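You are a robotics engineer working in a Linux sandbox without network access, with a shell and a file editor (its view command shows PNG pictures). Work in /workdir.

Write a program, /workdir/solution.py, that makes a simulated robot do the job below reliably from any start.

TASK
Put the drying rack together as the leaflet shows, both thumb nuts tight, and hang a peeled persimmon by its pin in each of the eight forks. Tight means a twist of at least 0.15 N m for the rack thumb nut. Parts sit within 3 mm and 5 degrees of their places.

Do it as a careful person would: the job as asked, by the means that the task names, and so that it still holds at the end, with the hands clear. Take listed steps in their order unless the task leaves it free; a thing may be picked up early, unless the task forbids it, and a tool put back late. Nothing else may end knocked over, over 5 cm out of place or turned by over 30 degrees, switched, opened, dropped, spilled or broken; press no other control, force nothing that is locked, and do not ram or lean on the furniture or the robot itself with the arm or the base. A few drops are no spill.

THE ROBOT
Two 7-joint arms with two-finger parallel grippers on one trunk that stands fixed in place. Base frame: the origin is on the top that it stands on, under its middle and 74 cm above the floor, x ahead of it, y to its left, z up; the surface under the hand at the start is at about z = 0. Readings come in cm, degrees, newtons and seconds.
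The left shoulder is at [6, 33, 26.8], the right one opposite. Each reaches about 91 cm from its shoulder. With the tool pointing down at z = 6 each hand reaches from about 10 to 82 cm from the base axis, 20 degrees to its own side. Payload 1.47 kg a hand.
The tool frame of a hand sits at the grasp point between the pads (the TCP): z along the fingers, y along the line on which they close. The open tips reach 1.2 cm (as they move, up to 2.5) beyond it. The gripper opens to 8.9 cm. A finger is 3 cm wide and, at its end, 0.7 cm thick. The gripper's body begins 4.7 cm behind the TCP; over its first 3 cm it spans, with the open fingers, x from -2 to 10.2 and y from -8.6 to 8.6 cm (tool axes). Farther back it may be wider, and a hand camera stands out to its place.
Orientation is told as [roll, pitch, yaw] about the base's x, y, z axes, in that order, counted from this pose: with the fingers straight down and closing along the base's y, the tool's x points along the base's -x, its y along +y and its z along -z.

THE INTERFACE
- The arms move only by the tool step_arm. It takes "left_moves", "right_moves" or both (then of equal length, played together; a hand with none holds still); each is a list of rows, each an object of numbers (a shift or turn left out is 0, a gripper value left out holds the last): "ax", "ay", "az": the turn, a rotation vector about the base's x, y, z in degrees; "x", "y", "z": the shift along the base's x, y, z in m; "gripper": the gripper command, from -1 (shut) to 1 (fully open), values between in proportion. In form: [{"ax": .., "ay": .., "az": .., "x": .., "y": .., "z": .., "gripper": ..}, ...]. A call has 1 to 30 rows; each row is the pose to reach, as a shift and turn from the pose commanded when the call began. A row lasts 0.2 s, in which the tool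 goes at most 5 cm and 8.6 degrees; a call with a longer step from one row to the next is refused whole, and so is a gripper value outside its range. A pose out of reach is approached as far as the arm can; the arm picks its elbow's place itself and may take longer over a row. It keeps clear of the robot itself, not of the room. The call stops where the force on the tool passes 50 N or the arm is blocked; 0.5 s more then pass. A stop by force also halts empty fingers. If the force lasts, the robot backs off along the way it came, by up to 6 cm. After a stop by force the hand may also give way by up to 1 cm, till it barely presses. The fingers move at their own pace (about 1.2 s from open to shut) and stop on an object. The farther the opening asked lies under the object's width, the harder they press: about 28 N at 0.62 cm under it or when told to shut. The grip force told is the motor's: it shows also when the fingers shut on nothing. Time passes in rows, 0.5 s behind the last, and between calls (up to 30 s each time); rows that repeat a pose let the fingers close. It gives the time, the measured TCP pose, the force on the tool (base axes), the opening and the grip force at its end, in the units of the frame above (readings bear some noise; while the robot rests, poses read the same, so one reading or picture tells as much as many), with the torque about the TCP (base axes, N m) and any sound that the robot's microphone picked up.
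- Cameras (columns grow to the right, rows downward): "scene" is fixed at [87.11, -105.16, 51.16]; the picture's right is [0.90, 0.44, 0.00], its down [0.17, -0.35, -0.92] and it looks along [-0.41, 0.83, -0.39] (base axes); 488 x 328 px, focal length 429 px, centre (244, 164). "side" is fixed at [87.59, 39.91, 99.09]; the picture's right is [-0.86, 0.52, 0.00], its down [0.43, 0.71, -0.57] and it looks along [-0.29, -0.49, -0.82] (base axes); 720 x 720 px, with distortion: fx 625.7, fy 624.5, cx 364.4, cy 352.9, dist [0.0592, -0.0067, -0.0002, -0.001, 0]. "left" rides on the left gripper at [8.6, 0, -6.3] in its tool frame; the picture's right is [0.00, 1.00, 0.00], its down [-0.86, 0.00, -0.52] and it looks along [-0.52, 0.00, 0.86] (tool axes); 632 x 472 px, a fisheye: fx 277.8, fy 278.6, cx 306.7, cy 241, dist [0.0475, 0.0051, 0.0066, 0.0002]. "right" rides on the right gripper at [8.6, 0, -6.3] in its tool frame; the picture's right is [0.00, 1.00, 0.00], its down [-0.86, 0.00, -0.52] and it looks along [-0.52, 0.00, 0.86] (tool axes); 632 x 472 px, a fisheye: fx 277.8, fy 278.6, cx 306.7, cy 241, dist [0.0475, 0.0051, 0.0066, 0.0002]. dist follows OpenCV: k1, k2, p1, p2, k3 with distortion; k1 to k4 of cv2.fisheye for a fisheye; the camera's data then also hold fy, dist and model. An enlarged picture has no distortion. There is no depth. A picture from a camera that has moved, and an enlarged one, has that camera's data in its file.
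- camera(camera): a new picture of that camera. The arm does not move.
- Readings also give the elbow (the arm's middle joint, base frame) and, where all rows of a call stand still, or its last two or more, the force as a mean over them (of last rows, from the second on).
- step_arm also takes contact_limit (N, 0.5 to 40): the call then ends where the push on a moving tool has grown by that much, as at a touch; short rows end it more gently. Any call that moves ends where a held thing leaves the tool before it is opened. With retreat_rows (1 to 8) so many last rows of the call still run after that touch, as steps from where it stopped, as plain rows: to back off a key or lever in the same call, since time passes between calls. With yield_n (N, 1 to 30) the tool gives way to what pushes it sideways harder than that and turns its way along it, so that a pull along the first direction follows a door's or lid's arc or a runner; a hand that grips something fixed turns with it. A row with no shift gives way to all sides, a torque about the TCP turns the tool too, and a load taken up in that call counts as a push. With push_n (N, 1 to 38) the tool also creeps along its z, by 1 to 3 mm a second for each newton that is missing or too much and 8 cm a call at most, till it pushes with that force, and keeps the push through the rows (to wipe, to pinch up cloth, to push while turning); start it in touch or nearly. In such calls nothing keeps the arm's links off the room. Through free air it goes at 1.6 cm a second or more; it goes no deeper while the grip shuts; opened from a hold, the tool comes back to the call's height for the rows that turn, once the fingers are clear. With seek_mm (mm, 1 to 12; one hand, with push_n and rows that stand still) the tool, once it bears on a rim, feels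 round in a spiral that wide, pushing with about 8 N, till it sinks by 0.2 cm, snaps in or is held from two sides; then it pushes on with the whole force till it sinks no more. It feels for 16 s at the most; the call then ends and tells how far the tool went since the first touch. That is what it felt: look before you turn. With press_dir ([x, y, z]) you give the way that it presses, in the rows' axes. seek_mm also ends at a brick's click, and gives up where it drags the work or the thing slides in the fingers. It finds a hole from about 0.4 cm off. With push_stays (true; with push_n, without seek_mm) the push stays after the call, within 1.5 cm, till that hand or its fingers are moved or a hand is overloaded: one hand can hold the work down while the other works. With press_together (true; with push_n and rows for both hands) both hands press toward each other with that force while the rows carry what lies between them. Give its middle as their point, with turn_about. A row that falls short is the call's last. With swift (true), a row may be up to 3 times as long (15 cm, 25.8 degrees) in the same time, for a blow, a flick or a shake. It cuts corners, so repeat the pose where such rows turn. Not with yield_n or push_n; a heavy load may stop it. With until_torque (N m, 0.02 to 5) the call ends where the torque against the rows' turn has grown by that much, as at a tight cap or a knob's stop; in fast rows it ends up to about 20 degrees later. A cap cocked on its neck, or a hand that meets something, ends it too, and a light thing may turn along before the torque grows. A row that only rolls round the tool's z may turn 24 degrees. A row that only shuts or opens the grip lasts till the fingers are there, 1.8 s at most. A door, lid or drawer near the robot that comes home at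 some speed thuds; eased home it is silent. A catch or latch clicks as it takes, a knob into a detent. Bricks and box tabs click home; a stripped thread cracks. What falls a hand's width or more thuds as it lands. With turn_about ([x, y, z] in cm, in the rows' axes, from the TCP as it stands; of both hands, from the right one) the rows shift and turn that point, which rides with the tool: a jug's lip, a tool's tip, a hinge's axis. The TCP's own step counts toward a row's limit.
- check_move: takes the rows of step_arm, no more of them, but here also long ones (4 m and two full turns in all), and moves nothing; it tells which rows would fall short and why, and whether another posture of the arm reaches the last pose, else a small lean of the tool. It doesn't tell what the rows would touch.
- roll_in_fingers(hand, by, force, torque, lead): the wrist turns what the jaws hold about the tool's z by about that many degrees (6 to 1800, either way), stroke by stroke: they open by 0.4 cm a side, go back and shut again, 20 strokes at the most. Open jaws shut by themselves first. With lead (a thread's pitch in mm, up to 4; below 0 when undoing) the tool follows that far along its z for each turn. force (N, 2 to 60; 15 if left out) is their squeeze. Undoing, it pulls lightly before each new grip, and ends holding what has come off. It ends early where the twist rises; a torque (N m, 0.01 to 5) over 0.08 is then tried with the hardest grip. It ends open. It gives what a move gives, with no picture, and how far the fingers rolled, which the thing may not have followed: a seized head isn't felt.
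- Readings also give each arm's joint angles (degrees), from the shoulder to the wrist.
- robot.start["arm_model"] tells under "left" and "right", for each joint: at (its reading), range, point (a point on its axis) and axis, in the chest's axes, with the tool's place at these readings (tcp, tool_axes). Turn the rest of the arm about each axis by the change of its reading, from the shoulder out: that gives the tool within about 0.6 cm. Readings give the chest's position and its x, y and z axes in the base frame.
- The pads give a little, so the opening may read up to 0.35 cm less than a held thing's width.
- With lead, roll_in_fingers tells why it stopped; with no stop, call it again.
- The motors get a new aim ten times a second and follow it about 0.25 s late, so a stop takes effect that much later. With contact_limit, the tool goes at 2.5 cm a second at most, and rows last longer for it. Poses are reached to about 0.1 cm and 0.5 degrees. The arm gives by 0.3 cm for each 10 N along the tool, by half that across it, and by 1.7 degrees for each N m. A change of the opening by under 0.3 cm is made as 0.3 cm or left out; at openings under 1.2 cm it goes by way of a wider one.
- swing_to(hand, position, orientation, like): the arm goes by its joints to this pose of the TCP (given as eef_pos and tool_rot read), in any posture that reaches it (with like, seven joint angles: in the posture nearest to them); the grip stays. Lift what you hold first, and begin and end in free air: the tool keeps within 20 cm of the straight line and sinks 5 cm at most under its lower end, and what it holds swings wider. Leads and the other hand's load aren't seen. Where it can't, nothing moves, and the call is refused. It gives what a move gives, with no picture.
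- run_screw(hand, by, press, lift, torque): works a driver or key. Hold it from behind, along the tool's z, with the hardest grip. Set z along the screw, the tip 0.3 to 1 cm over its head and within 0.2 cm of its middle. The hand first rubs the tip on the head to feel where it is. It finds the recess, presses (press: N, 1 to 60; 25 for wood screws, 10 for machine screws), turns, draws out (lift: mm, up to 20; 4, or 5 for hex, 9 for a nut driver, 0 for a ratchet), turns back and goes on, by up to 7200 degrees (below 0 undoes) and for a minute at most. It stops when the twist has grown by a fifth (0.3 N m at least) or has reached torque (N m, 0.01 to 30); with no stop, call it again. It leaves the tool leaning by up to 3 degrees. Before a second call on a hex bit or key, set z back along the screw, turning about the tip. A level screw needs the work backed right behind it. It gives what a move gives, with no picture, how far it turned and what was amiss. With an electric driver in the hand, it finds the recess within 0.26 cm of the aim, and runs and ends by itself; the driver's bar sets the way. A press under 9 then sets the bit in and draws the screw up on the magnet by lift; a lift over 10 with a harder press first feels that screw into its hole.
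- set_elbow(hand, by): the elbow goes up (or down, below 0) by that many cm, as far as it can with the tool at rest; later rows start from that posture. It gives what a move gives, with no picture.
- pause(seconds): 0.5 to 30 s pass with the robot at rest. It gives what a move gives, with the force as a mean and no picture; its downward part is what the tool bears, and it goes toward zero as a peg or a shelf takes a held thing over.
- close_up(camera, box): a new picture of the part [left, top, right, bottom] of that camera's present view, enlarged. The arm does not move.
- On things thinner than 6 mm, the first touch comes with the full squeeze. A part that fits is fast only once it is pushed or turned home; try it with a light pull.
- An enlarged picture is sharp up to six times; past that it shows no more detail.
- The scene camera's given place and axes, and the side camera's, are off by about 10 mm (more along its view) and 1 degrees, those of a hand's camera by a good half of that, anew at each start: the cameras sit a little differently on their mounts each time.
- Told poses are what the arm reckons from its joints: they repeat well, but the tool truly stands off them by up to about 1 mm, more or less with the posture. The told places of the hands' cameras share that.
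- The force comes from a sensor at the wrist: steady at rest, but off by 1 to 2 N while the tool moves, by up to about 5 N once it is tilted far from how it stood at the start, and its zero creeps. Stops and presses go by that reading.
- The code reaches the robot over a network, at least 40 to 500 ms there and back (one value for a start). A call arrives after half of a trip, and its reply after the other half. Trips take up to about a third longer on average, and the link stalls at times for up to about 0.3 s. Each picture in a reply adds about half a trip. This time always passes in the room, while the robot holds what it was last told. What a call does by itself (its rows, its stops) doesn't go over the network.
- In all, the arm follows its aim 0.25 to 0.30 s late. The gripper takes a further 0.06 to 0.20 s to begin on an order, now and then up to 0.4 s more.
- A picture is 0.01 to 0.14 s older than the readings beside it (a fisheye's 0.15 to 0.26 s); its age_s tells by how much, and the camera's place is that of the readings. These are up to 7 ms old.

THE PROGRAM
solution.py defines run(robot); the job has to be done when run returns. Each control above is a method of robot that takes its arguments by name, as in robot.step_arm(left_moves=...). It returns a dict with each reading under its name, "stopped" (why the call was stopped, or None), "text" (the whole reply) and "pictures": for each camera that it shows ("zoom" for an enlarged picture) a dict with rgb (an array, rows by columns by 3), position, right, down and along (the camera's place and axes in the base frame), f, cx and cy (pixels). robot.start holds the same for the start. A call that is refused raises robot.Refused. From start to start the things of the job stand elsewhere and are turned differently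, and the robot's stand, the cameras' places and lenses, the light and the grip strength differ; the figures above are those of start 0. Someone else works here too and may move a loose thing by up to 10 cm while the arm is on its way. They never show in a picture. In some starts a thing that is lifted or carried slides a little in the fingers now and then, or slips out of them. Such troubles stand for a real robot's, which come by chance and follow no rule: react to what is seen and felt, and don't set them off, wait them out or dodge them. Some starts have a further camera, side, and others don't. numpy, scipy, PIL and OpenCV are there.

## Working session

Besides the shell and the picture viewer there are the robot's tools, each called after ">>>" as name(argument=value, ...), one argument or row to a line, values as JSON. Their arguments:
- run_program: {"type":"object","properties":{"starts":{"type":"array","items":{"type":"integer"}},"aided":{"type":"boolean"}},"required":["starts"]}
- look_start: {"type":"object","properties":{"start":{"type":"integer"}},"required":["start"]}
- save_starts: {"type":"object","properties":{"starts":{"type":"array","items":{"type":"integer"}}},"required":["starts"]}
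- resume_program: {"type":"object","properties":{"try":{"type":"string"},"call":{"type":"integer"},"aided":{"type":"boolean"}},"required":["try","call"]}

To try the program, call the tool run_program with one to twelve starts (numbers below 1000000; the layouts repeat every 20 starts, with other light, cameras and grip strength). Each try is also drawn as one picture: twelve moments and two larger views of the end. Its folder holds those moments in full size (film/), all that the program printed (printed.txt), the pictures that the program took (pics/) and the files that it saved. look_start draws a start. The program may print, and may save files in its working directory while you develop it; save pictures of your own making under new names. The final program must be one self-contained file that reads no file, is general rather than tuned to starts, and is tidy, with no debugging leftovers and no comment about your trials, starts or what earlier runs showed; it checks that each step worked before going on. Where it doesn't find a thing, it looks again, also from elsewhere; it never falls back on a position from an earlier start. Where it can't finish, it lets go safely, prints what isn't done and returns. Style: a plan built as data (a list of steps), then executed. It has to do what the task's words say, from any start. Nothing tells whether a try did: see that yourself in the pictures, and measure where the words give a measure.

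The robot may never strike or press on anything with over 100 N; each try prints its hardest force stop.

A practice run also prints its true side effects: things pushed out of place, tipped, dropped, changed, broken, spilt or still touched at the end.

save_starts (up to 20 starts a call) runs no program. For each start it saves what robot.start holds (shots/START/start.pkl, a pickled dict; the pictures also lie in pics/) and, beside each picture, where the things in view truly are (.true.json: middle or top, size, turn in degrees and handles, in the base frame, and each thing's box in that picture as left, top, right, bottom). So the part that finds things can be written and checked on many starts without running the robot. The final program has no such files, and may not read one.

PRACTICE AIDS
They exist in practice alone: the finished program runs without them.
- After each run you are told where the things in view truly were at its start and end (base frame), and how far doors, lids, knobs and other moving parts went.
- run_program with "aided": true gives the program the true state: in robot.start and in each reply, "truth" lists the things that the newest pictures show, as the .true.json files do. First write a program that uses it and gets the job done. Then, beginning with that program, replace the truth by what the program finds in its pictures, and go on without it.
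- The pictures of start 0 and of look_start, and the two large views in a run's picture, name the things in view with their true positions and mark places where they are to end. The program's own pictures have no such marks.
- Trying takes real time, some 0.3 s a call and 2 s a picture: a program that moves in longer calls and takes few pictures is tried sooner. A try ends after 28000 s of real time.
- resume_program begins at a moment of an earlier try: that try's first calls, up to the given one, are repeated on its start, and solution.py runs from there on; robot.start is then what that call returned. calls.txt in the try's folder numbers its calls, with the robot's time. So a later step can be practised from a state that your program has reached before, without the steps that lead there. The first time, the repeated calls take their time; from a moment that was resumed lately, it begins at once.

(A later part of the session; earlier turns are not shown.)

>>> run_program(
  starts=[13,17,8,44,46,50,35,28],
  aided=true,
)

```text
start 13: the program ran to its end; ended at 1971 s after 972 calls; force stops 0; side effects: none; picture: runs/039_start13/film.png
truly, at the start (base frame, cm): drying rack base middle [52.8, -13.3, 2.4], turned 161.0 degrees; rack post middle [42.6, -47.9, 7.1], turned 92.0 degrees; rack post middle [42.2, -38.9, 7.1], turned 92.0 degrees; fork rail middle [52.8, 22.1, 2.3], turned 179.0 degrees; peeled persimmon middle [63.7, -50.9, 3.8], turned 92.0 degrees; peeled persimmon middle [63.4, -42.7, 3.8], turned 129.0 degrees; peeled persimmon middle [63.1, -34.5, 3.8], turned 166.0 degrees; peeled persimmon middle [55.8, -51.9, 3.8], turned -39.0 degrees; peeled persimmon middle [54.4, -43.0, 3.8], turned -120.0 degrees;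 peeled persimmon middle [54.1, -34.8, 3.8], turned -83.0 degrees; peeled persimmon middle [63.0, 9.9, 3.8], turned -49.0 degrees; peeled persimmon middle [54.5, 10.1, 3.8], turned -12.0 degrees; rack thumb nut middle [48.0, 6.1, 1.5], turned -165.0 degrees; rack thumb nut middle [28.8, 13.6, 1.0], turned -53.0 degrees; fork rail tray middle [52.7, 17.1, 0.8], turned 89.0 degrees; drying rack leaflet middle [23.7, -14.5, 13.3], turned 92.0 degrees
truly, at the end (base frame, cm): drying rack base middle [52.7, -13.3, 2.4], turned 161.0 degrees; rack post middle [60.3, -15.8, 8.6], turned 69.0 degrees; rack post middle [45.2, -10.7, 8.6], turned 159.0 degrees; fork rail middle [52.7, -13.3, 13.3], turned 162.0 degrees; peeled persimmon middle [42.6, -5.2, 10.0], turned -125.0 degrees; peeled persimmon middle [65.4, -12.6, 10.0], turned 19.0 degrees; peeled persimmon middle [62.7, -21.2, 10.0], turned -123.0 degrees; peeled persimmon middle [39.8, -13.9, 10.0], turned 57.0 degrees; peeled persimmon middle [47.4, -16.3, 10.0], turned -42.0 degrees; peeled persimmon middle [55.1, -18.8, 10.0], turned -7.0 degrees; peeled persimmon middle [50.3, -7.8, 10.0], turned -143.0 degrees; peeled persimmon middle [57.9, -10.1, 10.0], turned -170.0 degrees; rack thumb nut middle [45.2, -10.7, 15.0], turned 154.0 degrees; rack thumb nut middle [60.3, -15.8, 15.0], turned -161.0 degrees; patchwork cloth middle [32.0, 43.3, 2.4], its own corners [[31.7, 44.5, 0.6], [35.0, 54.9, 0.6], [29.1, 39.7, 3.1], [35.2, 38.0, 1.4]], 15% lying open; flat bamboo basket middle [34.5, 44.5, 1.8], turned 90.0 degrees

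start 17: the program ran to its end; ended at 1932 s after 901 calls; force stops 0; side effects: none; picture: runs/039_start17/film.png
truly, at the start (base frame, cm): drying rack base middle [52.6, -19.2, 2.4], turned -4.0 degrees; rack post middle [41.9, -51.8, 7.1], turned 88.0 degrees; rack post middle [42.3, -42.8, 7.1], turned 88.0 degrees; fork rail middle [51.8, 17.8, 2.3], turned -179.0 degrees; peeled persimmon middle [62.7, -56.4, 3.8], turned 88.0 degrees; peeled persimmon middle [63.1, -48.2, 3.8], turned 125.0 degrees; peeled persimmon middle [63.4, -40.0, 3.8], turned 162.0 degrees; peeled persimmon middle [47.5, -56.1, 3.8], turned 83.0 degrees; peeled persimmon middle [54.1, -47.8, 3.8], turned -124.0 degrees; peeled persimmon middle [54.4, -39.6, 3.8], turned -87.0 degrees; peeled persimmon middle [62.4, 5.9, 3.8], turned -47.0 degrees; peeled persimmon middle [53.9, 5.8, 3.8], turned -10.0 degrees; rack thumb nut middle [46.3, 7.9, 1.5], turned 162.0 degrees; rack thumb nut middle [40.8, -3.6, 1.3], turned -177.0 degrees; fork rail tray middle [51.8, 12.8, 0.8], turned 91.0 degrees; drying rack leaflet middle [24.0, -18.0, 13.3], turned 90.0 degrees
truly, at the end (base frame, cm): drying rack base middle [52.6, -19.2, 2.4], turned -4.0 degrees; rack post middle [60.6, -19.7, 8.6], turned 83.0 degrees; rack post middle [44.6, -18.6, 8.6], turned 83.0 degrees; fork rail middle [52.6, -19.2, 13.3], turned 176.0 degrees; peeled persimmon middle [40.9, -13.9, 10.0], turned 23.0 degrees; peeled persimmon middle [64.8, -15.3, 10.0], turned 30.0 degrees; peeled persimmon middle [64.3, -24.4, 10.0], turned -105.0 degrees; peeled persimmon middle [40.2, -22.9, 10.0], turned -163.0 degrees; peeled persimmon middle [48.3, -23.2, 10.0], turned -20.0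 degrees; peeled persimmon middle [56.3, -23.9, 10.0], turned 131.0 degrees; peeled persimmon middle [49.0, -14.3, 10.0], turned 115.0 degrees; peeled persimmon middle [56.9, -14.8, 10.0], turned -149.0 degrees; rack thumb nut middle [44.6, -18.6, 15.0], turned 166.0 degrees; rack thumb nut middle [60.6, -19.7, 15.0], turned -104.0 degrees; patchwork cloth middle [32.0, 38.3, 2.4], its own corners [[31.7, 39.5, 0.6], [35.0, 49.9, 0.6], [29.1, 34.7, 3.1], [35.2, 33.0, 1.4]], 15% lying open; flat bamboo basket middle [34.5, 39.5, 1.8], turned 90.0 degrees

start 8: the program ran to its end; ended at 2172 s after 1000 calls; force stops 0; side effects: none; picture: runs/039_start8/film.png
truly, at the start (base frame, cm): drying rack base middle [53.7, -7.8, 2.4], turned -9.0 degrees; rack post middle [41.2, -41.6, 7.1], turned 83.0 degrees; rack post middle [42.3, -32.6, 7.1], turned 83.0 degrees; fork rail middle [55.3, 26.9, 2.3], turned 179.0 degrees; peeled persimmon middle [61.6, -47.8, 3.8], turned 83.0 degrees; peeled persimmon middle [62.6, -39.6, 3.8], turned 120.0 degrees; peeled persimmon middle [63.5, -31.5, 3.8], turned 157.0 degrees; peeled persimmon middle [49.7, -46.8, 3.8], turned -66.0 degrees; peeled persimmon middle [53.6, -38.5, 3.8], turned -129.0 degrees; peeled persimmon middle [54.6, -30.4, 3.8], turned -92.0 degrees; peeled persimmon middle [63.0, 15.0, 3.8], turned -48.0 degrees; peeled persimmon middle [54.5, 15.0, 3.8], turned -11.0 degrees; rack thumb nut middle [40.2, 16.1, 1.5], turned 10.0 degrees; rack thumb nut middle [35.9, 6.0, 1.3], turned -16.0 degrees; fork rail tray middle [52.5, 22.0, 0.8], turned 90.0 degrees; drying rack leaflet middle [24.0, -8.0, 13.3], turned 90.0 degrees
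truly, at the end (base frame, cm): drying rack base middle [53.7, -7.7, 2.4], turned -9.0 degrees; rack post middle [61.6, -9.0, 8.6], turned 79.0 degrees; rack post middle [45.9, -6.5, 8.6], turned 79.0 degrees; fork rail middle [53.6, -7.7, 13.3], turned 172.0 degrees; peeled persimmon middle [57.0, -12.7, 10.0], turned 180.0 degrees; peeled persimmon middle [64.9, -13.8, 10.0], turned -167.0 degrees; peeled persimmon middle [66.1, -4.7, 10.0], turned 60.0 degrees; peeled persimmon middle [41.1, -10.5, 10.0], turned 38.0 degrees; peeled persimmon middle [49.0, -11.5, 10.0], turned -25.0 degrees; peeled persimmon middle [42.5, -1.5, 10.0], turned -17.0 degrees; peeled persimmon middle [58.3, -3.8, 10.0], turned -122.0 degrees; peeled persimmon middle [50.2, -2.7, 10.0], turned -86.0 degrees; rack thumb nut middle [61.6, -9.0, 15.0], turned 29.0 degrees; rack thumb nut middle [45.9, -6.5, 15.0], turned -20.0 degrees; patchwork cloth middle [32.0, 48.4, 2.4], its own corners [[31.7, 49.5, 0.6], [35.0, 60.0, 0.6], [29.1, 44.7, 3.1], [35.2, 43.0, 1.4]], 15% lying open; flat bamboo basket middle [34.5, 49.6, 1.8], turned 90.0 degrees

start 44: the program ran to its end; ended at 2914 s after 1084 calls; force stops 0; side effects: none; picture: runs/039_start44/film.png
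truly, at the start (base frame, cm): drying rack base middle [52.8, -4.4, 2.4], turned -15.0 degrees; rack post middle [43.4, -42.9, 7.1], turned 89.0 degrees; rack post middle [43.5, -33.9, 7.1], turned 89.0 degrees; fork rail middle [52.5, 27.0, 2.3], turned -180.0 degrees; peeled persimmon middle [64.3, -46.9, 3.8], turned 89.0 degrees; peeled persimmon middle [64.5, -38.7, 3.8], turned 126.0 degrees; peeled persimmon middle [67.4, -21.4, 3.3], turned -104.0 degrees; peeled persimmon middle [55.3, -46.8, 3.8], turned -160.0 degrees; peeled persimmon middle [55.5, -38.6, 3.8], turned -123.0 degrees; peeled persimmon middle [55.6, -30.4, 3.8], turned -86.0 degrees; peeled persimmon middle [63.0, 15.0, 3.8], turned -48.0 degrees; peeled persimmon middle [54.9, 13.3, 3.8], turned 90.0 degrees; rack thumb nut middle [48.4, 11.7, 1.5], turned 43.0 degrees; rack thumb nut middle [43.0, 11.9, 1.5], turned -178.0 degrees; fork rail tray middle [52.5, 22.0, 0.8], turned 90.0 degrees; drying rack leaflet middle [23.9, -2.9, 13.3], turned 90.0 degrees
truly, at the end (base frame, cm): drying rack base middle [52.8, -4.4, 2.4], turned -15.0 degrees; rack post middle [60.6, -6.4, 8.6], turned 73.0 degrees; rack post middle [45.1, -2.3, 8.6], turned 165.0 degrees; fork rail middle [52.8, -4.3, 13.3], turned 166.0 degrees; peeled persimmon middle [64.3, -46.9, 3.8], turned 89.0 degrees; peeled persimmon middle [64.5, -38.7, 3.8], turned 126.0 degrees; peeled persimmon middle [67.4, -21.4, 3.3], turned -104.0 degrees; peeled persimmon middle [55.3, -46.8, 3.8], turned -160.0 degrees; peeled persimmon middle [55.5, -38.6, 3.8], turned -123.0 degrees; peeled persimmon middle [55.6, -30.4, 3.8], turned -86.0 degrees; peeled persimmon middle [63.0, 15.0, 3.8], turned -48.0 degrees; peeled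 persimmon middle [54.9, 13.3, 3.8], turned 90.0 degrees; rack thumb nut middle [48.2, 7.3, 1.0], turned 30.0 degrees; rack thumb nut middle [60.6, -6.4, 15.0], turned 112.0 degrees; patchwork cloth middle [32.0, 48.3, 2.4], its own corners [[31.7, 49.5, 0.6], [35.0, 59.9, 0.6], [29.1, 44.7, 3.1], [35.2, 43.0, 1.4]], 15% lying open; flat bamboo basket middle [34.5, 49.5, 1.8], turned 90.0 degrees

start 46: the program ran to its end; ended at 1997 s after 709 calls; force stops 0; side effects: none; picture: runs/039_start46/film.png
truly, at the start (base frame, cm): drying rack base middle [55.7, -8.6, 2.4], turned 89.0 degrees; rack post middle [40.9, -42.6, 7.1], turned 90.0 degrees; rack post middle [40.9, -33.6, 7.1], turned 90.0 degrees; fork rail middle [51.9, 25.7, 2.3], turned 179.0 degrees; peeled persimmon middle [61.9, -46.5, 3.8], turned 90.0 degrees; peeled persimmon middle [61.9, -38.3, 3.8], turned 127.0 degrees; peeled persimmon middle [62.0, -30.1, 3.8], turned 164.0 degrees; peeled persimmon middle [52.9, -46.4, 3.8], turned -159.0 degrees; peeled persimmon middle [52.9, -38.2, 3.8], turned -122.0 degrees; peeled persimmon middle [53.0, -30.0, 3.8], turned -85.0 degrees; peeled persimmon middle [62.2, 13.5, 3.8], turned -49.0 degrees; peeled persimmon middle [53.7, 13.7, 3.8], turned -12.0 degrees; rack thumb nut middle [46.2, 13.8, 1.5], turned 89.0 degrees; rack thumb nut middle [42.7, 10.1, 1.5], turned -153.0 degrees; drying rack leaflet middle [23.8, -13.1, 13.3], turned 90.0 degrees; persimmon tray middle [51.9, -38.2, 1.3], turned 90.0 degrees
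truly, at the end (base frame, cm): drying rack base middle [55.7, -8.6, 2.4], turned 89.0 degrees; rack post middle [55.8, -0.5, 8.6], turned -1.0 degrees; rack post middle [55.5, -16.6, 8.6], turned 89.0 degrees; fork rail middle [55.6, -8.6, 13.3], turned 89.0 degrees; peeled persimmon middle [61.9, -46.5, 3.8], turned 90.0 degrees; peeled persimmon middle [61.9, -38.3, 3.8], turned 127.0 degrees; peeled persimmon middle [62.0, -30.1, 3.8], turned 164.0 degrees; peeled persimmon middle [52.9, -46.4, 3.8], turned -159.0 degrees; peeled persimmon middle [52.9, -38.2, 3.8], turned -122.0 degrees; peeled persimmon middle [53.0, -30.0, 3.8], turned -85.0 degrees; peeled persimmon middle [62.2, 13.5, 3.8], turned -49.0 degrees; peeled persimmon middle [53.7, 13.7, 3.8], turned -12.0 degrees; rack thumb nut middle [46.2, 13.8, 1.5], turned 89.0 degrees; rack thumb nut middle [57.2, -4.7, 3.0], turned -125.0 degrees; patchwork cloth middle [32.0, 48.3, 2.4], its own corners [[31.7, 49.5, 0.6], [35.0, 59.9, 0.6], [29.1, 44.7, 3.1], [35.2, 43.0, 1.4]], 15% lying open; flat bamboo basket middle [34.5, 49.5, 1.8], turned 90.0 degrees

start 50: the program ran to its end; ended at 1887 s after 608 calls; force stops 0; side effects: none; picture: runs/039_start50/film.png
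truly, at the start (base frame, cm): drying rack base middle [54.6, -5.1, 2.4], turned 14.0 degrees; rack post middle [41.8, -41.8, 7.1], turned 86.0 degrees; rack post middle [42.4, -32.9, 7.1], turned 86.0 degrees; fork rail middle [52.5, 27.0, 2.3], turned -180.0 degrees; peeled persimmon middle [62.5, -47.0, 3.8], turned 86.0 degrees; peeled persimmon middle [63.0, -38.8, 3.8], turned 123.0 degrees; peeled persimmon middle [66.8, -29.3, 3.8], turned -156.0 degrees; peeled persimmon middle [53.5, -46.3, 3.8], turned -163.0 degrees; peeled persimmon middle [54.0, -38.2, 3.8], turned -126.0 degrees; peeled persimmon middle [54.6, -30.0, 3.8], turned -89.0 degrees; peeled persimmon middle [63.0, 15.0, 3.8], turned -48.0 degrees; peeled persimmon middle [54.5, 15.0, 3.8], turned -11.0 degrees; rack thumb nut middle [42.4, 13.8, 1.5], turned 30.0 degrees; rack thumb nut middle [28.2, 17.9, 1.0], turned -33.0 degrees; drying rack leaflet middle [24.0, -8.0, 13.3], turned 90.0 degrees; fork rail tray middle [52.5, 22.0, 0.8], turned 90.0 degrees
truly, at the end (base frame, cm): drying rack base middle [54.7, -5.1, 2.4], turned 14.0 degrees; rack post middle [47.0, -7.1, 8.6], turned 104.0 degrees; rack post middle [62.4, -3.2, 8.6], turned -76.0 degrees; fork rail middle [63.4, -7.2, 2.8], turned -172.0 degrees; peeled persimmon middle [62.5, -47.0, 3.8], turned 86.0 degrees; peeled persimmon middle [63.0, -38.8, 3.8], turned 123.0 degrees; peeled persimmon middle [66.8, -29.3, 3.8], turned -156.0 degrees; peeled persimmon middle [53.5, -46.3, 3.8], turned -163.0 degrees; peeled persimmon middle [54.0, -38.2, 3.8], turned -126.0 degrees; peeled persimmon middle [54.6, -30.0, 3.8], turned -89.0 degrees; peeled persimmon middle [63.0, 15.0, 3.8], turned -48.0 degrees; peeled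 persimmon middle [54.4, 15.0, 3.8], turned -11.0 degrees; rack thumb nut middle [42.6, 13.9, 1.5], turned 36.0 degrees; rack thumb nut middle [28.2, 17.9, 1.0], turned -33.0 degrees; patchwork cloth middle [32.0, 48.3, 2.4], its own corners [[31.7, 49.5, 0.6], [35.0, 59.9, 0.6], [29.1, 44.7, 3.1], [35.2, 43.0, 1.4]], 15% lying open; flat bamboo basket middle [34.5, 49.5, 1.8], turned 90.0 degrees

start 35: the program ran to its end; ended at 2338 s after 1071 calls; force stops 1, the hardest at 80 N; side effects: none; picture: runs/039_start35/film.png
truly, at the start (base frame, cm): drying rack base middle [54.0, -8.3, 2.4], turned 91.0 degrees; rack post middle [41.5, -42.5, 7.1], turned 90.0 degrees; rack post middle [41.5, -33.5, 7.1], turned 90.0 degrees; fork rail middle [52.5, 27.1, 2.3], turned -177.0 degrees; peeled persimmon middle [62.5, -46.2, 3.8], turned 90.0 degrees; peeled persimmon middle [65.7, -36.3, 3.8], turned 165.0 degrees; peeled persimmon middle [67.1, -21.7, 3.3], turned 102.0 degrees; peeled persimmon middle [53.5, -46.2, 3.8], turned -159.0 degrees; peeled persimmon middle [53.5, -38.0, 3.8], turned -122.0 degrees; peeled persimmon middle [53.5, -29.8, 3.8], turned -85.0 degrees; peeled persimmon middle [63.7, 15.7, 3.8], turned -45.0 degrees; peeled persimmon middle [55.2, 15.3, 3.8], turned -8.0 degrees; rack thumb nut middle [45.9, 10.8, 1.5], turned 96.0 degrees; rack thumb nut middle [40.5, 10.5, 1.5], turned 116.0 degrees; drying rack leaflet middle [24.0, -8.0, 13.3], turned 90.0 degrees; persimmon tray middle [52.5, -38.0, 1.3], turned 90.0 degrees
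truly, at the end (base frame, cm): drying rack base middle [55.1, -9.5, 2.4], turned 92.0 degrees; rack post middle [55.4, -17.4, 8.6], turned -179.0 degrees; rack post middle [55.0, -1.5, 8.6], turned 91.0 degrees; fork rail middle [55.3, -9.6, 13.3], turned 91.0 degrees; peeled persimmon middle [62.5, -46.2, 3.8], turned 90.0 degrees; peeled persimmon middle [65.7, -36.3, 3.8], turned 165.0 degrees; peeled persimmon middle [67.1, -21.7, 3.3], turned 102.0 degrees; peeled persimmon middle [53.5, -46.2, 3.8], turned -159.0 degrees; peeled persimmon middle [53.5, -38.0, 3.8], turned -122.0 degrees; peeled persimmon middle [53.5, -29.8, 3.8], turned -85.0 degrees; peeled persimmon middle [63.7, 15.7, 3.8], turned -45.0 degrees; peeled persimmon middle [55.2, 15.3, 3.8], turned -8.0 degrees; rack thumb nut middle [47.0, 18.7, 1.5], turned 38.0 degrees; rack thumb nut middle [45.3, 3.2, 1.3], turned -102.0 degrees; patchwork cloth middle [32.0, 48.3, 2.4], its own corners [[31.7, 49.5, 0.6], [35.0, 59.9, 0.6], [29.1, 44.7, 3.1], [35.2, 43.0, 1.4]], 15% lying open; flat bamboo basket middle [34.5, 49.5, 1.8], turned 90.0 degrees

start 28: the program ran to its end; ended at 2485 s after 1056 calls; force stops 0; side effects: none; picture: runs/039_start28/film.png
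truly, at the start (base frame, cm): drying rack base middle [53.7, -7.8, 2.4], turned -9.0 degrees; rack post middle [41.2, -41.6, 7.1], turned 83.0 degrees; rack post middle [42.3, -32.6, 7.1], turned 83.0 degrees; fork rail middle [55.3, 26.9, 2.3], turned 179.0 degrees; peeled persimmon middle [61.6, -47.8, 3.8], turned 83.0 degrees; peeled persimmon middle [62.6, -39.6, 3.8], turned 120.0 degrees; peeled persimmon middle [63.5, -31.5, 3.8], turned 157.0 degrees; peeled persimmon middle [49.7, -46.8, 3.8], turned -66.0 degrees; peeled persimmon middle [53.6, -38.5, 3.8], turned -129.0 degrees; peeled persimmon middle [54.6, -30.4, 3.8], turned -92.0 degrees; peeled persimmon middle [63.0, 15.0, 3.8], turned -48.0 degrees; peeled persimmon middle [54.5, 15.0, 3.8], turned -11.0 degrees; rack thumb nut middle [40.2, 16.1, 1.5], turned 10.0 degrees; rack thumb nut middle [35.9, 6.0, 1.3], turned -16.0 degrees; fork rail tray middle [52.5, 22.0, 0.8], turned 90.0 degrees; drying rack leaflet middle [24.0, -8.0, 13.3], turned 90.0 degrees
truly, at the end (base frame, cm): drying rack base middle [52.3, -10.8, 2.4], turned 3.0 degrees; rack post middle [60.3, -10.4, 8.6], turned 1.0 degrees; rack post middle [44.4, -11.2, 8.6], turned 91.0 degrees; fork rail middle [52.4, -10.9, 13.3], turned -177.0 degrees; peeled persimmon middle [56.7, -15.0, 10.0], turned -161.0 degrees; peeled persimmon middle [64.6, -14.7, 10.0], turned -110.0 degrees; peeled persimmon middle [64.1, -5.7, 10.0], turned 68.0 degrees; peeled persimmon middle [40.6, -16.0, 10.0], turned 57.0 degrees; peeled persimmon middle [48.6, -15.5, 10.0], turned -18.0 degrees; peeled persimmon middle [40.6, -5.5, 10.3], turned 6.0 degrees; peeled persimmon middle [56.1, -6.3, 10.0], turned -134.0 degrees; peeled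 persimmon middle [41.5, 21.6, 3.8], turned -25.0 degrees; rack thumb nut middle [44.4, -11.2, 15.0], turned -96.0 degrees; rack thumb nut middle [60.3, -10.4, 15.0], turned 174.0 degrees; patchwork cloth middle [32.0, 48.3, 2.4], its own corners [[31.7, 49.5, 0.6], [35.0, 59.9, 0.6], [29.1, 44.7, 3.1], [35.2, 43.0, 1.4]], 15% lying open; flat bamboo basket middle [34.5, 49.5, 1.8], turned 90.0 degrees
```

```bash
cd /workdir; for s in 13 17 8 44 46 50 35 28; do echo "== $s"; grep -E "ELBOW|NEAR|leant|leaflet|refused" runs/039_start$s/log.txt | cut -c1-170 | head -8; done; for s in 44 46 50; do echo "=== $s"; grep -E "DROP|SLIP|PRINT|ASIDE|ODD" runs/039_start$s/log.txt | cut -c1-150 | head -40; done
```

```text
== 13
62 ELBOW left 29.0->29.0 [42.98 45.97 34.96] [ -6. -17. -11. 114.  -3.  83.   3.]
233 ELBOW left 9.0->10.2 [48.   20.51 11.38] [-104.  -27.  148.  160.   49.  -50.   13.]
234 NEAR left 7.7 [48.03 20.55  4.45] [-110.  -44.  154.  156.   42.  -56.   28.]
236 NEAR left 7.7 [48.02 20.56  4.47] [-110.  -44.  154.  156.   42.  -56.   28.]
241    [step_arm] the left forearm leant on something, up to 55 N | hardest press of base, trunk or arm so far: 52 N | stops so far: 1 | stopped in row 1 (left hand): the
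241 NEAR left 4.3 [50.54 21.1   7.21] [-81. -62. 117. 159.   9. -41.  69.]
243 NEAR left 7.2 [47.05 20.55  9.14] [-70. -57. 113. 166.  12. -37.  68.]
256 ELBOW left 29.0->29.0 [42.99 45.99 34.99] [-166.   19.  152.  114.   -9.   84.    8.]
== 17
225 ELBOW right 12.8->12.8 [ 42.89 -45.99  34.98] [-148.   23.  139.  113.  -15.   85.   14.]
229 MOVED drying rack leaflet [ 24.7 -18.4  13.3] yaw 92.0 tilt 0 0.8
432 ELBOW left 33.2->33.2 [43.03 45.91 35.  ] [ -6. -17. -11. 114.  -3.  83.   3.]
614 ELBOW right 13.9->13.9 [ 43.05 -46.    35.02] [-27. -17.   7. 114.   2.  82.  -2.]
786 ELBOW right 13.9->13.9 [ 42.98 -45.97  34.98] [  6. -18. -21. 114.  -6.  83.   6.]
879 ELBOW right 13.9->13.9 [ 42.98 -46.04  34.98] [-44. -18.  21. 114.   6.  83.  -6.]
899 ELBOW right 13.9->13.9 [ 43.04 -45.97  35.01] [ 17. -19. -30. 114. -10.  84.   9.]
== 8
363 ELBOW right 13.5->13.5 [ 43.03 -46.07  34.98] [-166.   19.  153.  114.   -9.   83.    8.]
370 MOVED drying rack leaflet [24.1 -6.2 13.3] yaw 89.0 tilt 0 1.8
399 ELBOW right 8.5->9.0 [50.49 19.94  8.16] [ 40.  56.  18.  59. -16.  67. -63.]
519 ELBOW right 13.9->13.9 [ 43.   -45.98  34.95] [  7. -18. -22. 114.  -7.  83.   6.]
781 ELBOW left 22.4->22.4 [42.97 45.98 35.  ] [-164.   20.  151.  114.   -9.   84.    9.]
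998 ELBOW right 13.9->13.9 [ 42.95 -45.96  35.03] [ 13. -19. -26. 114.  -8.  84.   8.]
== 44
129 ELBOW left 19.7->19.7 [43.02 46.06 35.  ] [ 17. -19. -30. 114.  -9.  84.   9.]
1056 ELBOW right 15.8->15.8 [ 43.36 -45.98  35.01] [ 13. -19. -26. 114.  -9.  82.   9.]
== 46
284 ELBOW right 12.8->12.8 [ 43.   -45.94  35.  ] [-38. -17.  16. 114.   5.  83.  -5.]
332 ELBOW right 12.7->12.7 [ 42.98 -45.91  34.95] [-32. -17.  10. 114.   3.  82.  -3.]
384 ELBOW right 12.7->12.7 [ 43.05 -46.02  35.  ] [ 17. -19. -30. 114.  -9.  84.   8.]
414 ELBOW right 12.5->12.5 [ 43.04 -45.94  34.97] [-53. -19.  28. 114.   9.  83.  -8.]
474 ELBOW right 12.9->12.9 [ 42.98 -46.02  35.  ] [-35. -17.  13. 114.   4.  83.  -4.]
524 ELBOW right 12.7->12.7 [ 43.07 -45.98  34.96] [-63. -21.  35. 114.  12.  84. -12.]
564 ELBOW right 13.5->13.5 [ 43.04 -45.96  34.97] [-157.   21.  146.  114.  -12.   84.   11.]
601 ELBOW right 13.6->13.6 [ 43.01 -45.98  34.96] [-151.   23.  141.  114.  -14.   84.   13.]
== 50
102 ELBOW left 8.9->12.8 [ 56.57 -18.97   7.03] [ 72.  52. -26.  86. -61.  28. -69.]
110 ELBOW left 23.6->23.6 [43.05 45.94 34.97] [-14. -16.  -5. 114.  -2.  83.   2.]
299 ELBOW right 13.2->13.2 [ 42.96 -45.97  34.97] [-43. -18.  20. 114.   6.  83.  -6.]
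463 ELBOW left 23.5->23.5 [42.98 45.94 35.08] [ 14. -19. -28. 114.  -8.  84.   8.]
510 ELBOW right 13.2->13.2 [ 43.03 -45.99  34.89] [-68. -23.  39. 114.  14.  84. -14.]
== 35
78 ELBOW left 23.5->23.5 [43.   46.03 34.98] [ 11. -19. -25. 114.  -8.  83.   7.]
350 ELBOW left 23.2->23.5 [42.97 45.9  34.99] [-53. -20.  28. 114.   9.  83.  -8.]
360 ELBOW left 23.3->23.6 [42.98 46.   34.93] [-44. -18.  21. 114.   6.  83.  -6.]
488 ELBOW left 23.6->23.6 [43.01 45.99 35.07] [ 14. -19. -27. 114.  -8.  84.   8.]
546 ELBOW left 23.5->23.5 [43.03 46.08 34.95] [  8. -18. -23. 114.  -7.  84.   6.]
857 ELBOW left 23.6->23.6 [43.04 45.88 34.96] [ 17. -20. -30. 114.  -9.  83.   9.]
925 ELBOW right 13.3->13.3 [ 43.06 -45.95  35.15] [ 15. -19. -28. 113.  -9.  84.   9.]
961 ELBOW left 23.5->23.5 [43.   46.03 35.01] [ 11. -19. -25. 114.  -8.  83.   7.]
== 28
290 ELBOW right 13.7->13.7 [ 42.87 -46.06  35.  ] [-155.   21.  144.  113.  -12.   85.   11.]
341 ELBOW right 8.5->8.8 [61.82  4.3   5.42] [ 23.  53.  18.  68. -16.  62.   0.]
510 ELBOW left 24.1->24.1 [43.06 45.92 34.97] [ 22. -20. -34. 114. -11.  84.  10.]
536 ELBOW right 8.4->8.4 [54.22 29.19  4.55] [ 42.  65.  10.  83. -18. -26.   2.]
543 ELBOW right 14.1->14.1 [ 43.06 -45.97  34.95] [-149.   23.  140.  113.  -14.   85.   14.]
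782 ELBOW left 24.1->24.1 [42.99 46.02 35.03] [ 14. -19. -27. 114.  -9.  84.   8.]
=== 44
146 SLIP [[43.02, 46.01, 34.98], [48.15, 11.65, 20.11]]
146 PRINT the thumb nut at the first stud: the right hand was stopped: stopped in row 7 (right hand): the held thing left the tool; the commanded pose
180 SLIP [[42.99, 46.0, 34.98], [48.39, 11.71, 13.21]]
180 PRINT the thumb nut at the first stud: the right hand was stopped: stopped in row 4 (right hand): the held thing left the tool; the commanded pose
218 DROP thumb nut [53.9  3.5 17.9] base [ 0.9 -7.9 16.7]
218 PRINT the thumb nut at the first stud: injected
247 ODD r w2.6 lean 15 pitch 165 cost 16.9 tips [0.   0.03 1.15] open 4.6
254 PRINT the thumb nut at the first stud: the fingers met something at the thumb nut
281 ODD r w2.6 lean 15 pitch 165 cost 18.4 tips [0.   0.03 1.15] open 4.6
288 PRINT the thumb nut at the first stud: the fingers met something at the thumb nut
315 ODD r w2.6 lean 15 pitch 165 cost 23.3 tips [ 0.   -0.7   0.96] open 4.6
322 PRINT the thumb nut at the first stud: the fingers met something at the thumb nut
349 ODD r w2.6 lean 15 pitch 165 cost 30.8 tips [-0.49 -0.49  0.96] open 4.6
356 PRINT the thumb nut at the first stud: the fingers met something at the thumb nut
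383 ODD r w2.6 lean 15 pitch 165 cost 41.3 tips [-0.49  0.49  0.95] open 4.6
390 PRINT the thumb nut at the first stud: the fingers met something at the thumb nut
421 ODD r w2.6 lean 15 pitch 165 cost 54.3 tips [0.   0.03 1.15] open 4.6
428 PRINT the thumb nut at the first stud: the fingers met something at the thumb nut
459 ODD r w2.6 lean 15 pitch 165 cost 71.2 tips [0.   0.03 1.15] open 3.6
466 PRINT the thumb nut at the first stud: the fingers met something at the thumb nut
490 ODD none 0.55
613 ODD r w2.6 lean 15 pitch 165 cost 90.8 tips [-0.02 -0.02  1.15] open 3.6
620 PRINT the thumb nut at the second stud: the fingers met something at the thumb nut
648 ODD r w2.6 lean 15 pitch 165 cost 113.5 tips [0.   0.03 1.15] open 3.6
655 PRINT the thumb nut at the second stud: the fingers met something at the thumb nut
687 ODD r w2.6 lean 15 pitch 165 cost 138.4 tips [-0.    0.03  1.15] open 4.6
694 PRINT the thumb nut at the second stud: the fingers met something at the thumb nut
725 ODD r w2.6 lean 15 pitch 165 cost 166.8 tips [-0.02  0.02  1.15] open 4.6
732 PRINT the thumb nut at the second stud: the fingers met something at the thumb nut
760 ODD r w2.6 lean 15 pitch 165 cost 199.0 tips [-0.02  0.02  1.15] open 3.6
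767 PRINT the thumb nut at the second stud: the fingers met something at the thumb nut
794 ODD r w2.6 lean 15 pitch 165 cost 233.4 tips [0.   0.03 1.15] open 3.6
801 PRINT the thumb nut at the second stud: the fingers met something at the thumb nut
828 ODD r w2.6 lean 15 pitch 165 cost 270.8 tips [-0.49 -0.49  0.96] open 4.6
835 PRINT the thumb nut at the second stud: the fingers met something at the thumb nut
862 ODD r w2.6 lean 15 pitch 165 cost 311.3 tips [ 0.49 -0.49  0.96] open 4.6
869 PRINT the thumb nut at the second stud: the fingers met something at the thumb nut
898 ODD r w2.6 lean 15 pitch 164 cost 354.3 tips [-0.02 -0.02  1.15] open 4.6
905 PRINT the thumb nut at the second stud: the fingers met something at the thumb nut
936 ODD r w2.6 lean 15 pitch 165 cost 400.9 tips [0.   0.03 1.15] open 4.6
=== 46
60 DROP post [ 55.4 -16.5  13.3] base [-8.   0.1  8.1]
60 PRINT the post at the first socket: injected
92 ODD r w2.0 lean 15 pitch 84 cost 9.1 tips [0. 0. 1.] open 4.0
107 ASIDE [41.5 -4.   1. ] t90
121 ODD l w2.0 lean 30 pitch 60 cost 1.4 tips [-0.   0.   2.5] open 4.0
137 ASIDE [41.5 -8.5  5.2] t0
236 DROP thumb nut [45.9  3.4 17.9] base [11.8  9.9 16.7]
236 PRINT the thumb nut at the first stud: injected
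262 ODD r w2.6 lean 15 pitch 14 cost 3.2 tips [0.75 0.   1.16] open 4.6
277 ASIDE [41.5 -1.   1.2] t0
301 DROP thumb nut [48.  -8.2 17.9] base [ 0.3  7.6 16.7]
301 PRINT the thumb nut at the first stud: injected
328 ODD none 0.55
340 ODD none -0.45
340 PRINT the thumb nut at the first stud: there is no way to take the thumb nut as it lies
366 ODD none 0.55
373 ODD none -0.45
373 PRINT the thumb nut at the first stud: there is no way to take the thumb nut as it lies
401 ODD none 0.55
409 ODD none -0.45
409 PRINT the thumb nut at the first stud: there is no way to take the thumb nut as it lies
438 ODD none 0.55
446 ODD none -0.45
446 PRINT the thumb nut at the first stud: there is no way to take the thumb nut as it lies
471 PRINT the thumb nut at the first stud: the thumb nut isn't where it was seen
497 PRINT the thumb nut at the first stud: the thumb nut isn't where it was seen
520 ODD none 0.55
533 ODD none -0.45
533 PRINT the thumb nut at the first stud: there is no way to take the thumb nut as it lies
560 ODD none 0.55
573 ODD none -0.45
573 PRINT the thumb nut at the first stud: there is no way to take the thumb nut as it lies
597 ODD none 0.55
610 ODD none -0.45
610 PRINT the thumb nut at the first stud: there is no way to take the thumb nut as it lies
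635 ODD none 0.55
647 ODD none -0.45
647 PRINT the thumb nut at the first stud: there is no way to take the thumb nut as it lies
671 ODD none 0.55
679 ODD none -0.45
=== 50
57 SLIP [[43.05, 45.99, 34.93], [45.0, -17.98, 20.31]]
57 PRINT the post at the first socket: the right hand was stopped: stopped in row 9 (right hand): the held thing left the tool; the commanded pose is 
88 ODD l w2.0 lean 30 pitch 54 cost 0.6 tips [0.38 0.01 4.6 ] open 4.0
105 ASIDE [ 58.  -19.    5.2] t0
150 DROP post [61.7 -5.9 14.9] base [ 6.7 -2.5  9.6]
150 PRINT the post at the second socket: injected
209 DROP rail [53.7  9.  17.5] base [ 2.6 13.9 16.7]
209 PRINT the rail at the posts: injected
271 PRINT the rail at the posts: the rail doesn't sit in the posts
312 PRINT the rail at the posts: the part meets nothing where it should
320 PRINT the rail at the posts: the part meets nothing where it should
328 ASIDE [61.9 -3.4 15.9] t9
419 PRINT the rail at the posts: the rail doesn't sit in the posts
441 PRINT the rail at the posts: the rail isn't where it was seen
455 PRINT the rail at the posts: no loose rail is to be seen
471 PRINT the rail at the posts: no loose rail is to be seen
485 PRINT the rail at the posts: neither hand gets at the posts
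507 PRINT the rail at the posts: the rail isn't where it was seen
536 PRINT the rail at the posts: the rail isn't where it was seen
561 PRINT the rail at the posts: the rail isn't where it was seen
576 PRINT the rail at the posts: neither hand gets at the posts
606 SLIP [[43.0, 46.06, 35.01], [61.32, -5.86, 24.02]]
606 PRINT the rail at the posts: the right hand was stopped: stopped in row 5 (right hand): the held thing left the tool; the commanded pose is now th
608 PRINT Not done: the rail at the posts.
608 PRINT Not done: the thumb nut at the first stud, the second stud.
608 PRINT Not done: the persimmon at fork 1, fork 2, fork 3, fork 4, fork 5, fork 6, fork 7, fork 8.
```

```bash
cd /workdir; awk '$1>=195 && $1<=262' runs/039_start13/log.txt | grep -v "check_move\|locate\|recognise" | cut -c1-250; echo; awk '$1>=195 && $1<=232' runs/039_start17/log.txt | grep -v "check_move\|locate\|recognise" | cut -c1-250; echo; awk '$1>=335 && $1<=372' runs/039_start8/log.txt | grep -v "check_move\|locate\|recognise" | cut -c1-250
```

```text
195 took thumb nut open 4.6 r [46.76, 15.58, 5.41] [-0.3, -0.4, -97.7] F [0.1, -0.2, -0.1] T [0.01, 0.02, -0.01] o 2.59 g 27.3 q [29, 48, 29, 82, -25, 57, -18]
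197    [step_arm] heard: thud
199 DROP thumb nut [53.5 -0.1 17.6] base [  3.5 -12.7  16.4]
199 TROUBLE injected
199 PRINT the thumb nut at the first stud: injected
204 MOVED rack thumb nut [52.  21.2  1.5] yaw 122.0 tilt 180 7.6
216 loose pers [ 54.5 -43.    2.6] t0 0.76/0.75 | pers [54.5 10.1  2.7] t0 0.70/0.76 | pers [ 54.1 -34.8   2.7] t0 0.74/0.70 | pers [ 63.5 -42.7   2.7] t1 0.72/0.69 | pers [ 63.2 -34.5   2.7] t0 0.67/0.74 | pers [63.1  9.8  2.8] t0 0.69/0.70 | pers [
227 INSPECTED l thumb nut [52.  21.2  1.2] t180 sup [0.6, 0.65, 0.66] true [52.0, 21.2, 1.5] t180
229 ODD l w2.6 lean 60 pitch 120 cost 10.3 tips [-0.29 -0.    0.38] open 4.6
233    [set_elbow] left hand out of reach, approached as far as the arm can: row 1
233 ELBOW left 9.0->10.2 [48.   20.51 11.38] [-104.  -27.  148.  160.   49.  -50.   13.]
234 NEAR left 7.7 [48.03 20.55  4.45] [-110.  -44.  154.  156.   42.  -56.   28.]
235 settled thumb nut [51.95 21.22  2.4 ] y-170.7 t179.8 sup [0.6, 0.65, 0.65, 0.69]
236 NEAR left 7.7 [48.02 20.56  4.47] [-110.  -44.  154.  156.   42.  -56.   28.]
239 took thumb nut open 4.6 l [50.11, 20.96, 5.27] [-0.1, 59.7, -170.8] F [-0.1, 1.5, 1.2] T [-0.15, 0.17, -0.18] o 2.59 g 28.2 q [-112, -43, 152, 154, 39, -55, 26]
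241    [step_arm] the left forearm leant on something, up to 55 N | hardest press of base, trunk or arm so far: 52 N | stops so far: 1 | stopped in row 1 (left hand): the arm was blocked (forearm on something outside); the commanded pose is now the m
241 NEAR left 4.3 [50.54 21.1   7.21] [-81. -62. 117. 159.   9. -41.  69.]
241 TROUBLE the left hand was stopped: stopped in row 1 (left hand): the arm was blocked (forearm on something outside); the commanded pose is now the measured one
241 PRINT the thumb nut at the first stud: the left hand was stopped: stopped in row 1 (left hand): the arm was blocked (forearm on something outside); the commanded pose is now the measured one
243    [step_arm] hardest press of base, trunk or arm so far: 52 N | stops so far: 1
243 NEAR left 7.2 [47.05 20.55  9.14] [-70. -57. 113. 166.  12. -37.  68.]
246    [step_arm] hardest press of base, trunk or arm so far: 52 N | stops so far: 1
247    [step_arm] hardest press of base, trunk or arm so far: 52 N | stops so far: 1
248 in hand thumb nut change [-0.08 -0.05  0.04  0.08  3.74  0.27] o 2.59 g 28.2
249    [step_arm] hardest press of base, trunk or arm so far: 52 N | stops so far: 1
250    [step_arm] hardest press of base, trunk or arm so far: 52 N | stops so far: 1 | stopped in row 10 (left hand): the force on the tool (touch)
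251    [step_arm] hardest press of base, trunk or arm so far: 52 N | stops so far: 1
252    [step_arm] hardest press of base, trunk or arm so far: 52 N | stops so far: 1
252 ASIDE [43.  15.5  1.8] t90
253    [step_arm] hardest press of base, trunk or arm so far: 52 N | stops so far: 1
254    [step_arm] hardest press of base, trunk or arm so far: 52 N | stops so far: 1
255    [step_arm] hardest press of base, trunk or arm so far: 52 N | stops so far: 1
256    [set_elbow] left hand out of reach, approached as far as the arm can: row 1 | hardest press of base, trunk or arm so far: 52 N | stops so far: 1
256 ELBOW left 29.0->29.0 [42.99 45.99 34.99] [-166.   19.  152.  114.   -9.   84.    8.]
257    [swing_to] hardest press of base, trunk or arm so far: 52 N | stops so far: 1
258    [pause] hardest press of base, trunk or arm so far: 52 N | stops so far: 1
259    [step_arm] hardest press of base, trunk or arm so far: 52 N | stops so far: 1
260 MOVED rack thumb nut [43.1 15.3  1.8] yaw 30.0 tilt 90 2.5
261    [step_arm] hardest press of base, trunk or arm so far: 52 N | stops so far: 1
262    [step_arm] hardest press of base, trunk or arm so far: 52 N | stops so far: 1

199 INSPECTED r thumb nut [61.  -5.5  1.4] t90 sup [0.55, 0.58, 0.74] true [61.2, -5.6, 1.3] t90
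205 ODD r w2.6 lean 30 pitch 60 cost 1.8 tips [-0.06 -0.06  1.3 ] open 4.6
208 settled thumb nut [62.07 -6.13  1.35] y60.1 t90.3 sup [0.55, 0.58, 0.74, 0.68]
212 took thumb nut open 4.6 r [59.77, -4.95, 5.59] [1.0, -30.4, -29.8] F [0.2, -0.1, -1.1] T [-0.03, -0.06, 0.0] o 2.6 g 28.1 q [25, 33, 10, 106, -56, 39, -74]
217 in hand thumb nut change [ 0.01  0.03 -0.01  0.06  0.16  0.01] o 2.6 g 27.4
219    [step_arm] stopped in row 9 (right hand): the force on the tool (touch)
221 ASIDE [41.5 17.   1.9] t15
225    [set_elbow] right hand out of reach, approached as far as the arm can: row 1
225 ELBOW right 12.8->12.8 [ 42.89 -45.99  34.98] [-148.   23.  139.  113.  -15.   85.   14.]
229 MOVED rack thumb nut [41.4 16.6  1.5] yaw -68.0 tilt 0 2.6
229 MOVED drying rack leaflet [ 24.7 -18.4  13.3] yaw 92.0 tilt 0 0.8
232 inspected r thumb nut [46.4  7.9  1.8] t0 sup [0.65, 0.72] true [46.3, 7.9, 1.5] t0

339 MOVED rack thumb nut [45.8 14.3  1.5] yaw 91.0 tilt 180 1.4
350 loose pers [ 63.6 -31.6   2.7] t0 0.74/0.76 | pers [ 53.7 -38.6   2.7] t0 0.70/0.75 | pers [ 62.6 -39.8   2.7] t0 0.71/0.75 | pers [ 54.7 -30.4   2.7] t0 0.69/0.76 | pers [ 61.6 -47.9   2.7] t0 0.72/0.69 | pers [ 49.7 -46.9   2.7] t0 0.70/0.69 | 
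360 INSPECTED r thumb nut [45.8 14.3  1.1] t180 sup [0.6, 0.69, 0.66] true [45.8, 14.3, 1.5] t180
363    [set_elbow] right hand out of reach, approached as far as the arm can: row 1
363 ELBOW right 13.5->13.5 [ 43.03 -46.07  34.98] [-166.   19.  153.  114.   -9.   83.    8.]
367 ODD l w2.6 lean 15 pitch 165 cost 14.9 tips [-0.57 -0.57  1.23] open 4.6
370 MOVED drying rack leaflet [24.1 -6.2 13.3] yaw 89.0 tilt 0 1.8
370 settled thumb nut [45.7  14.29  2.43] y-156.2 t179.7 sup [0.67]
```

```bash
cd /workdir; for s in 35 28; do echo "=== $s"; grep -E "DROP|SLIP|PRINT|ASIDE|ODD|hardest|heard" runs/039_start$s/log.txt | cut -c1-170 | head -60; done
```

```text
=== 35
57    [step_arm] heard: thud
59 DROP post [ 46.4 -32.5  14.8] base [-24.1   7.8   9.6]
59 PRINT the post at the first socket: injected
173    [step_arm] heard: thud
175 DROP thumb nut [46.7 -1.7 17.9] base [ 6.6  7.3 16.6]
175 PRINT the thumb nut at the first stud: injected
207 ODD none 0.55
224    [step_arm] heard: thud
226 DROP thumb nut [51.3 -7.3 17.9] base [ 1.1  2.7 16.7]
226 PRINT the thumb nut at the first stud: injected
256 ODD none 0.55
267 ODD r w2.6 lean 30 pitch 30 cost 2.2 tips [0.   0.05 1.34] open 4.6
274 PRINT the thumb nut at the first stud: the fingers met something at the thumb nut
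308 ODD none 0.55
321 ODD r w2.6 lean 30 pitch 30 cost 3.6 tips [0.   0.05 1.34] open 4.6
328 PRINT the thumb nut at the first stud: the fingers met something at the thumb nut
366 ODD none 0.55
375 ODD l w2.6 lean 60 pitch 60 cost 5.2 tips [ 0.   -0.29  1.95] open 3.6
391 ASIDE [47.5 18.5  1.9] t15
406 ODD none 0.55
436 ODD l w1.9 lean 45 pitch 90 cost 16.5 tips [-0.32  0.74  0.95] open 2.9
443 PRINT the thumb nut at the first stud: the fingers met something at the thumb nut
475 ODD none 0.55
508 ODD l w1.9 lean 45 pitch 90 cost 17.7 tips [-0.32  0.74  0.95] open 2.9
515 PRINT the thumb nut at the first stud: the fingers met something at the thumb nut
552 ODD none 0.55
581 ODD l w1.9 lean 60 pitch 90 cost 20.0 tips [-0.24 -1.07  0.95] open 3.9
585    [step_arm] stops so far: 1, the hardest at 80 N | stopped in row 3 (left hand): the force on the tool passed its limit at 80 N (the readings are from after the sto
585 PRINT the thumb nut at the first stud: the left hand was stopped: stopped in row 3 (left hand): the force on the tool passed its limit at 80 N (the readings are from 
587    [step_arm] stops so far: 1, the hardest at 80 N
588    [step_arm] stops so far: 1, the hardest at 80 N
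589    [step_arm] stops so far: 1, the hardest at 80 N
590    [step_arm] stops so far: 1, the hardest at 80 N
592    [step_arm] stops so far: 1, the hardest at 80 N
594    [step_arm] stops so far: 1, the hardest at 80 N
596    [step_arm] stops so far: 1, the hardest at 80 N
597    [step_arm] stops so far: 1, the hardest at 80 N
599    [step_arm] stops so far: 1, the hardest at 80 N
601    [step_arm] stops so far: 1, the hardest at 80 N
602 PRINT the thumb nut at the first stud: the rack's base isn't to be seen
603    [step_arm] stops so far: 1, the hardest at 80 N
605    [step_arm] stops so far: 1, the hardest at 80 N
607    [step_arm] stops so far: 1, the hardest at 80 N
609    [step_arm] stops so far: 1, the hardest at 80 N
610    [step_arm] stops so far: 1, the hardest at 80 N
611    [step_arm] stops so far: 1, the hardest at 80 N
613    [step_arm] stops so far: 1, the hardest at 80 N
615    [step_arm] stops so far: 1, the hardest at 80 N
617    [step_arm] stops so far: 1, the hardest at 80 N
618    [step_arm] stops so far: 1, the hardest at 80 N
619    [step_arm] stops so far: 1, the hardest at 80 N
620    [step_arm] stops so far: 1, the hardest at 80 N
621    [step_arm] stops so far: 1, the hardest at 80 N
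623    [step_arm] stops so far: 1, the hardest at 80 N
624    [step_arm] stops so far: 1, the hardest at 80 N
626    [step_arm] stops so far: 1, the hardest at 80 N
627    [step_arm] stops so far: 1, the hardest at 80 N
629    [step_arm] stops so far: 1, the hardest at 80 N
639 ODD none 0.55
640    [step_arm] stops so far: 1, the hardest at 80 N
=== 28
58    [step_arm] heard: thud
60 DROP post [ 58.1 -14.7  17.9] base [-5.3  6.2 12.6]
60 PRINT the post at the first socket: injected
86 ODD r w2.0 lean 30 pitch 60 cost 1.2 tips [0. 0. 5.] open 4.0
102 ASIDE [59.5  5.   5.2] t0
186 ODD l w1.9 lean 0 pitch 90 cost 9.4 tips [0.8  0.75 0.95] open 3.9
202 ASIDE [47.5 18.5  1.8] t90
238 ODD l w2.6 lean 15 pitch 75 cost 7.0 tips [ 0.46 -0.46  1.04] open 4.6
252 ASIDE [46.  14.   1.8] t90
269 ODD r w2.6 lean 30 pitch 60 cost 1.5 tips [-0.06  0.06  1.3 ] open 4.6
286 ASIDE [47.5 18.5  1.9] t15
309    [step_arm] heard: thud
311 DROP thumb nut [59.  -3.9 17.9] base [-4.6 -4.6 16.7]
311 PRINT the thumb nut at the first stud: injected
453    [step_arm] heard: thud
455 DROP thumb nut [43.4  2.7 17.9] base [11.7 -8.9 16.7]
455 PRINT the thumb nut at the second stud: injected
482 ODD l w2.6 lean 60 pitch 120 cost 11.7 tips [-0.2  -0.2   0.38] open 4.6
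498 ASIDE [43.  20.   1.8] t90
522 ODD r w2.6 lean 15 pitch 75 cost 1.7 tips [-0.34 -0.34  1.9 ] open 4.6
539 ASIDE [55.  30.5  1.9] t15
763 DROP persimmon [ 63.4 -30.1  10.8] base [-12.8  20.8   8.6]
763 PRINT the persimmon at fork 5: injected
843 DROP persimmon [ 50.3 -25.2  10.8] base [ 1.4 17.2  8.6]
843 PRINT the persimmon at fork 7: injected
920 PRINT a last look at fork 3: the persimmon doesn't sit in fork 3
940 ODD l w5.0 lean 60 pitch 60 cost 20.2 tips [-0.2   0.11  1.2 ] open 6.0
952 PRINT a last look at fork 3: the persimmon doesn't show in the fingers as it should
957 PRINT a last look at fork 3: the persimmon doesn't show in the fingers as it should
960 PRINT a last look at fork 3: the rack's base isn't to be seen
969 PRINT a last look at fork 4: the persimmon doesn't sit in fork 4
995 ODD l w5.0 lean 30 pitch 30 cost 16.0 tips [0.3  0.52 1.16] open 7.0
1005 SLIP [[42.33, -1.15, 18.02], [43.02, -46.02, 35.02]]
1005 PRINT a last look at fork 4: the left hand was stopped: stopped in row 5 (left hand): the held thing left the tool; the commanded pose is now the measured one
1022 PRINT a last look at fork 4: the rack's base isn't to be seen
1036 PRINT a last look at fork 4: the rack's base isn't to be seen
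1056 PRINT Not done: the persimmon at fork 3, fork 4.
```

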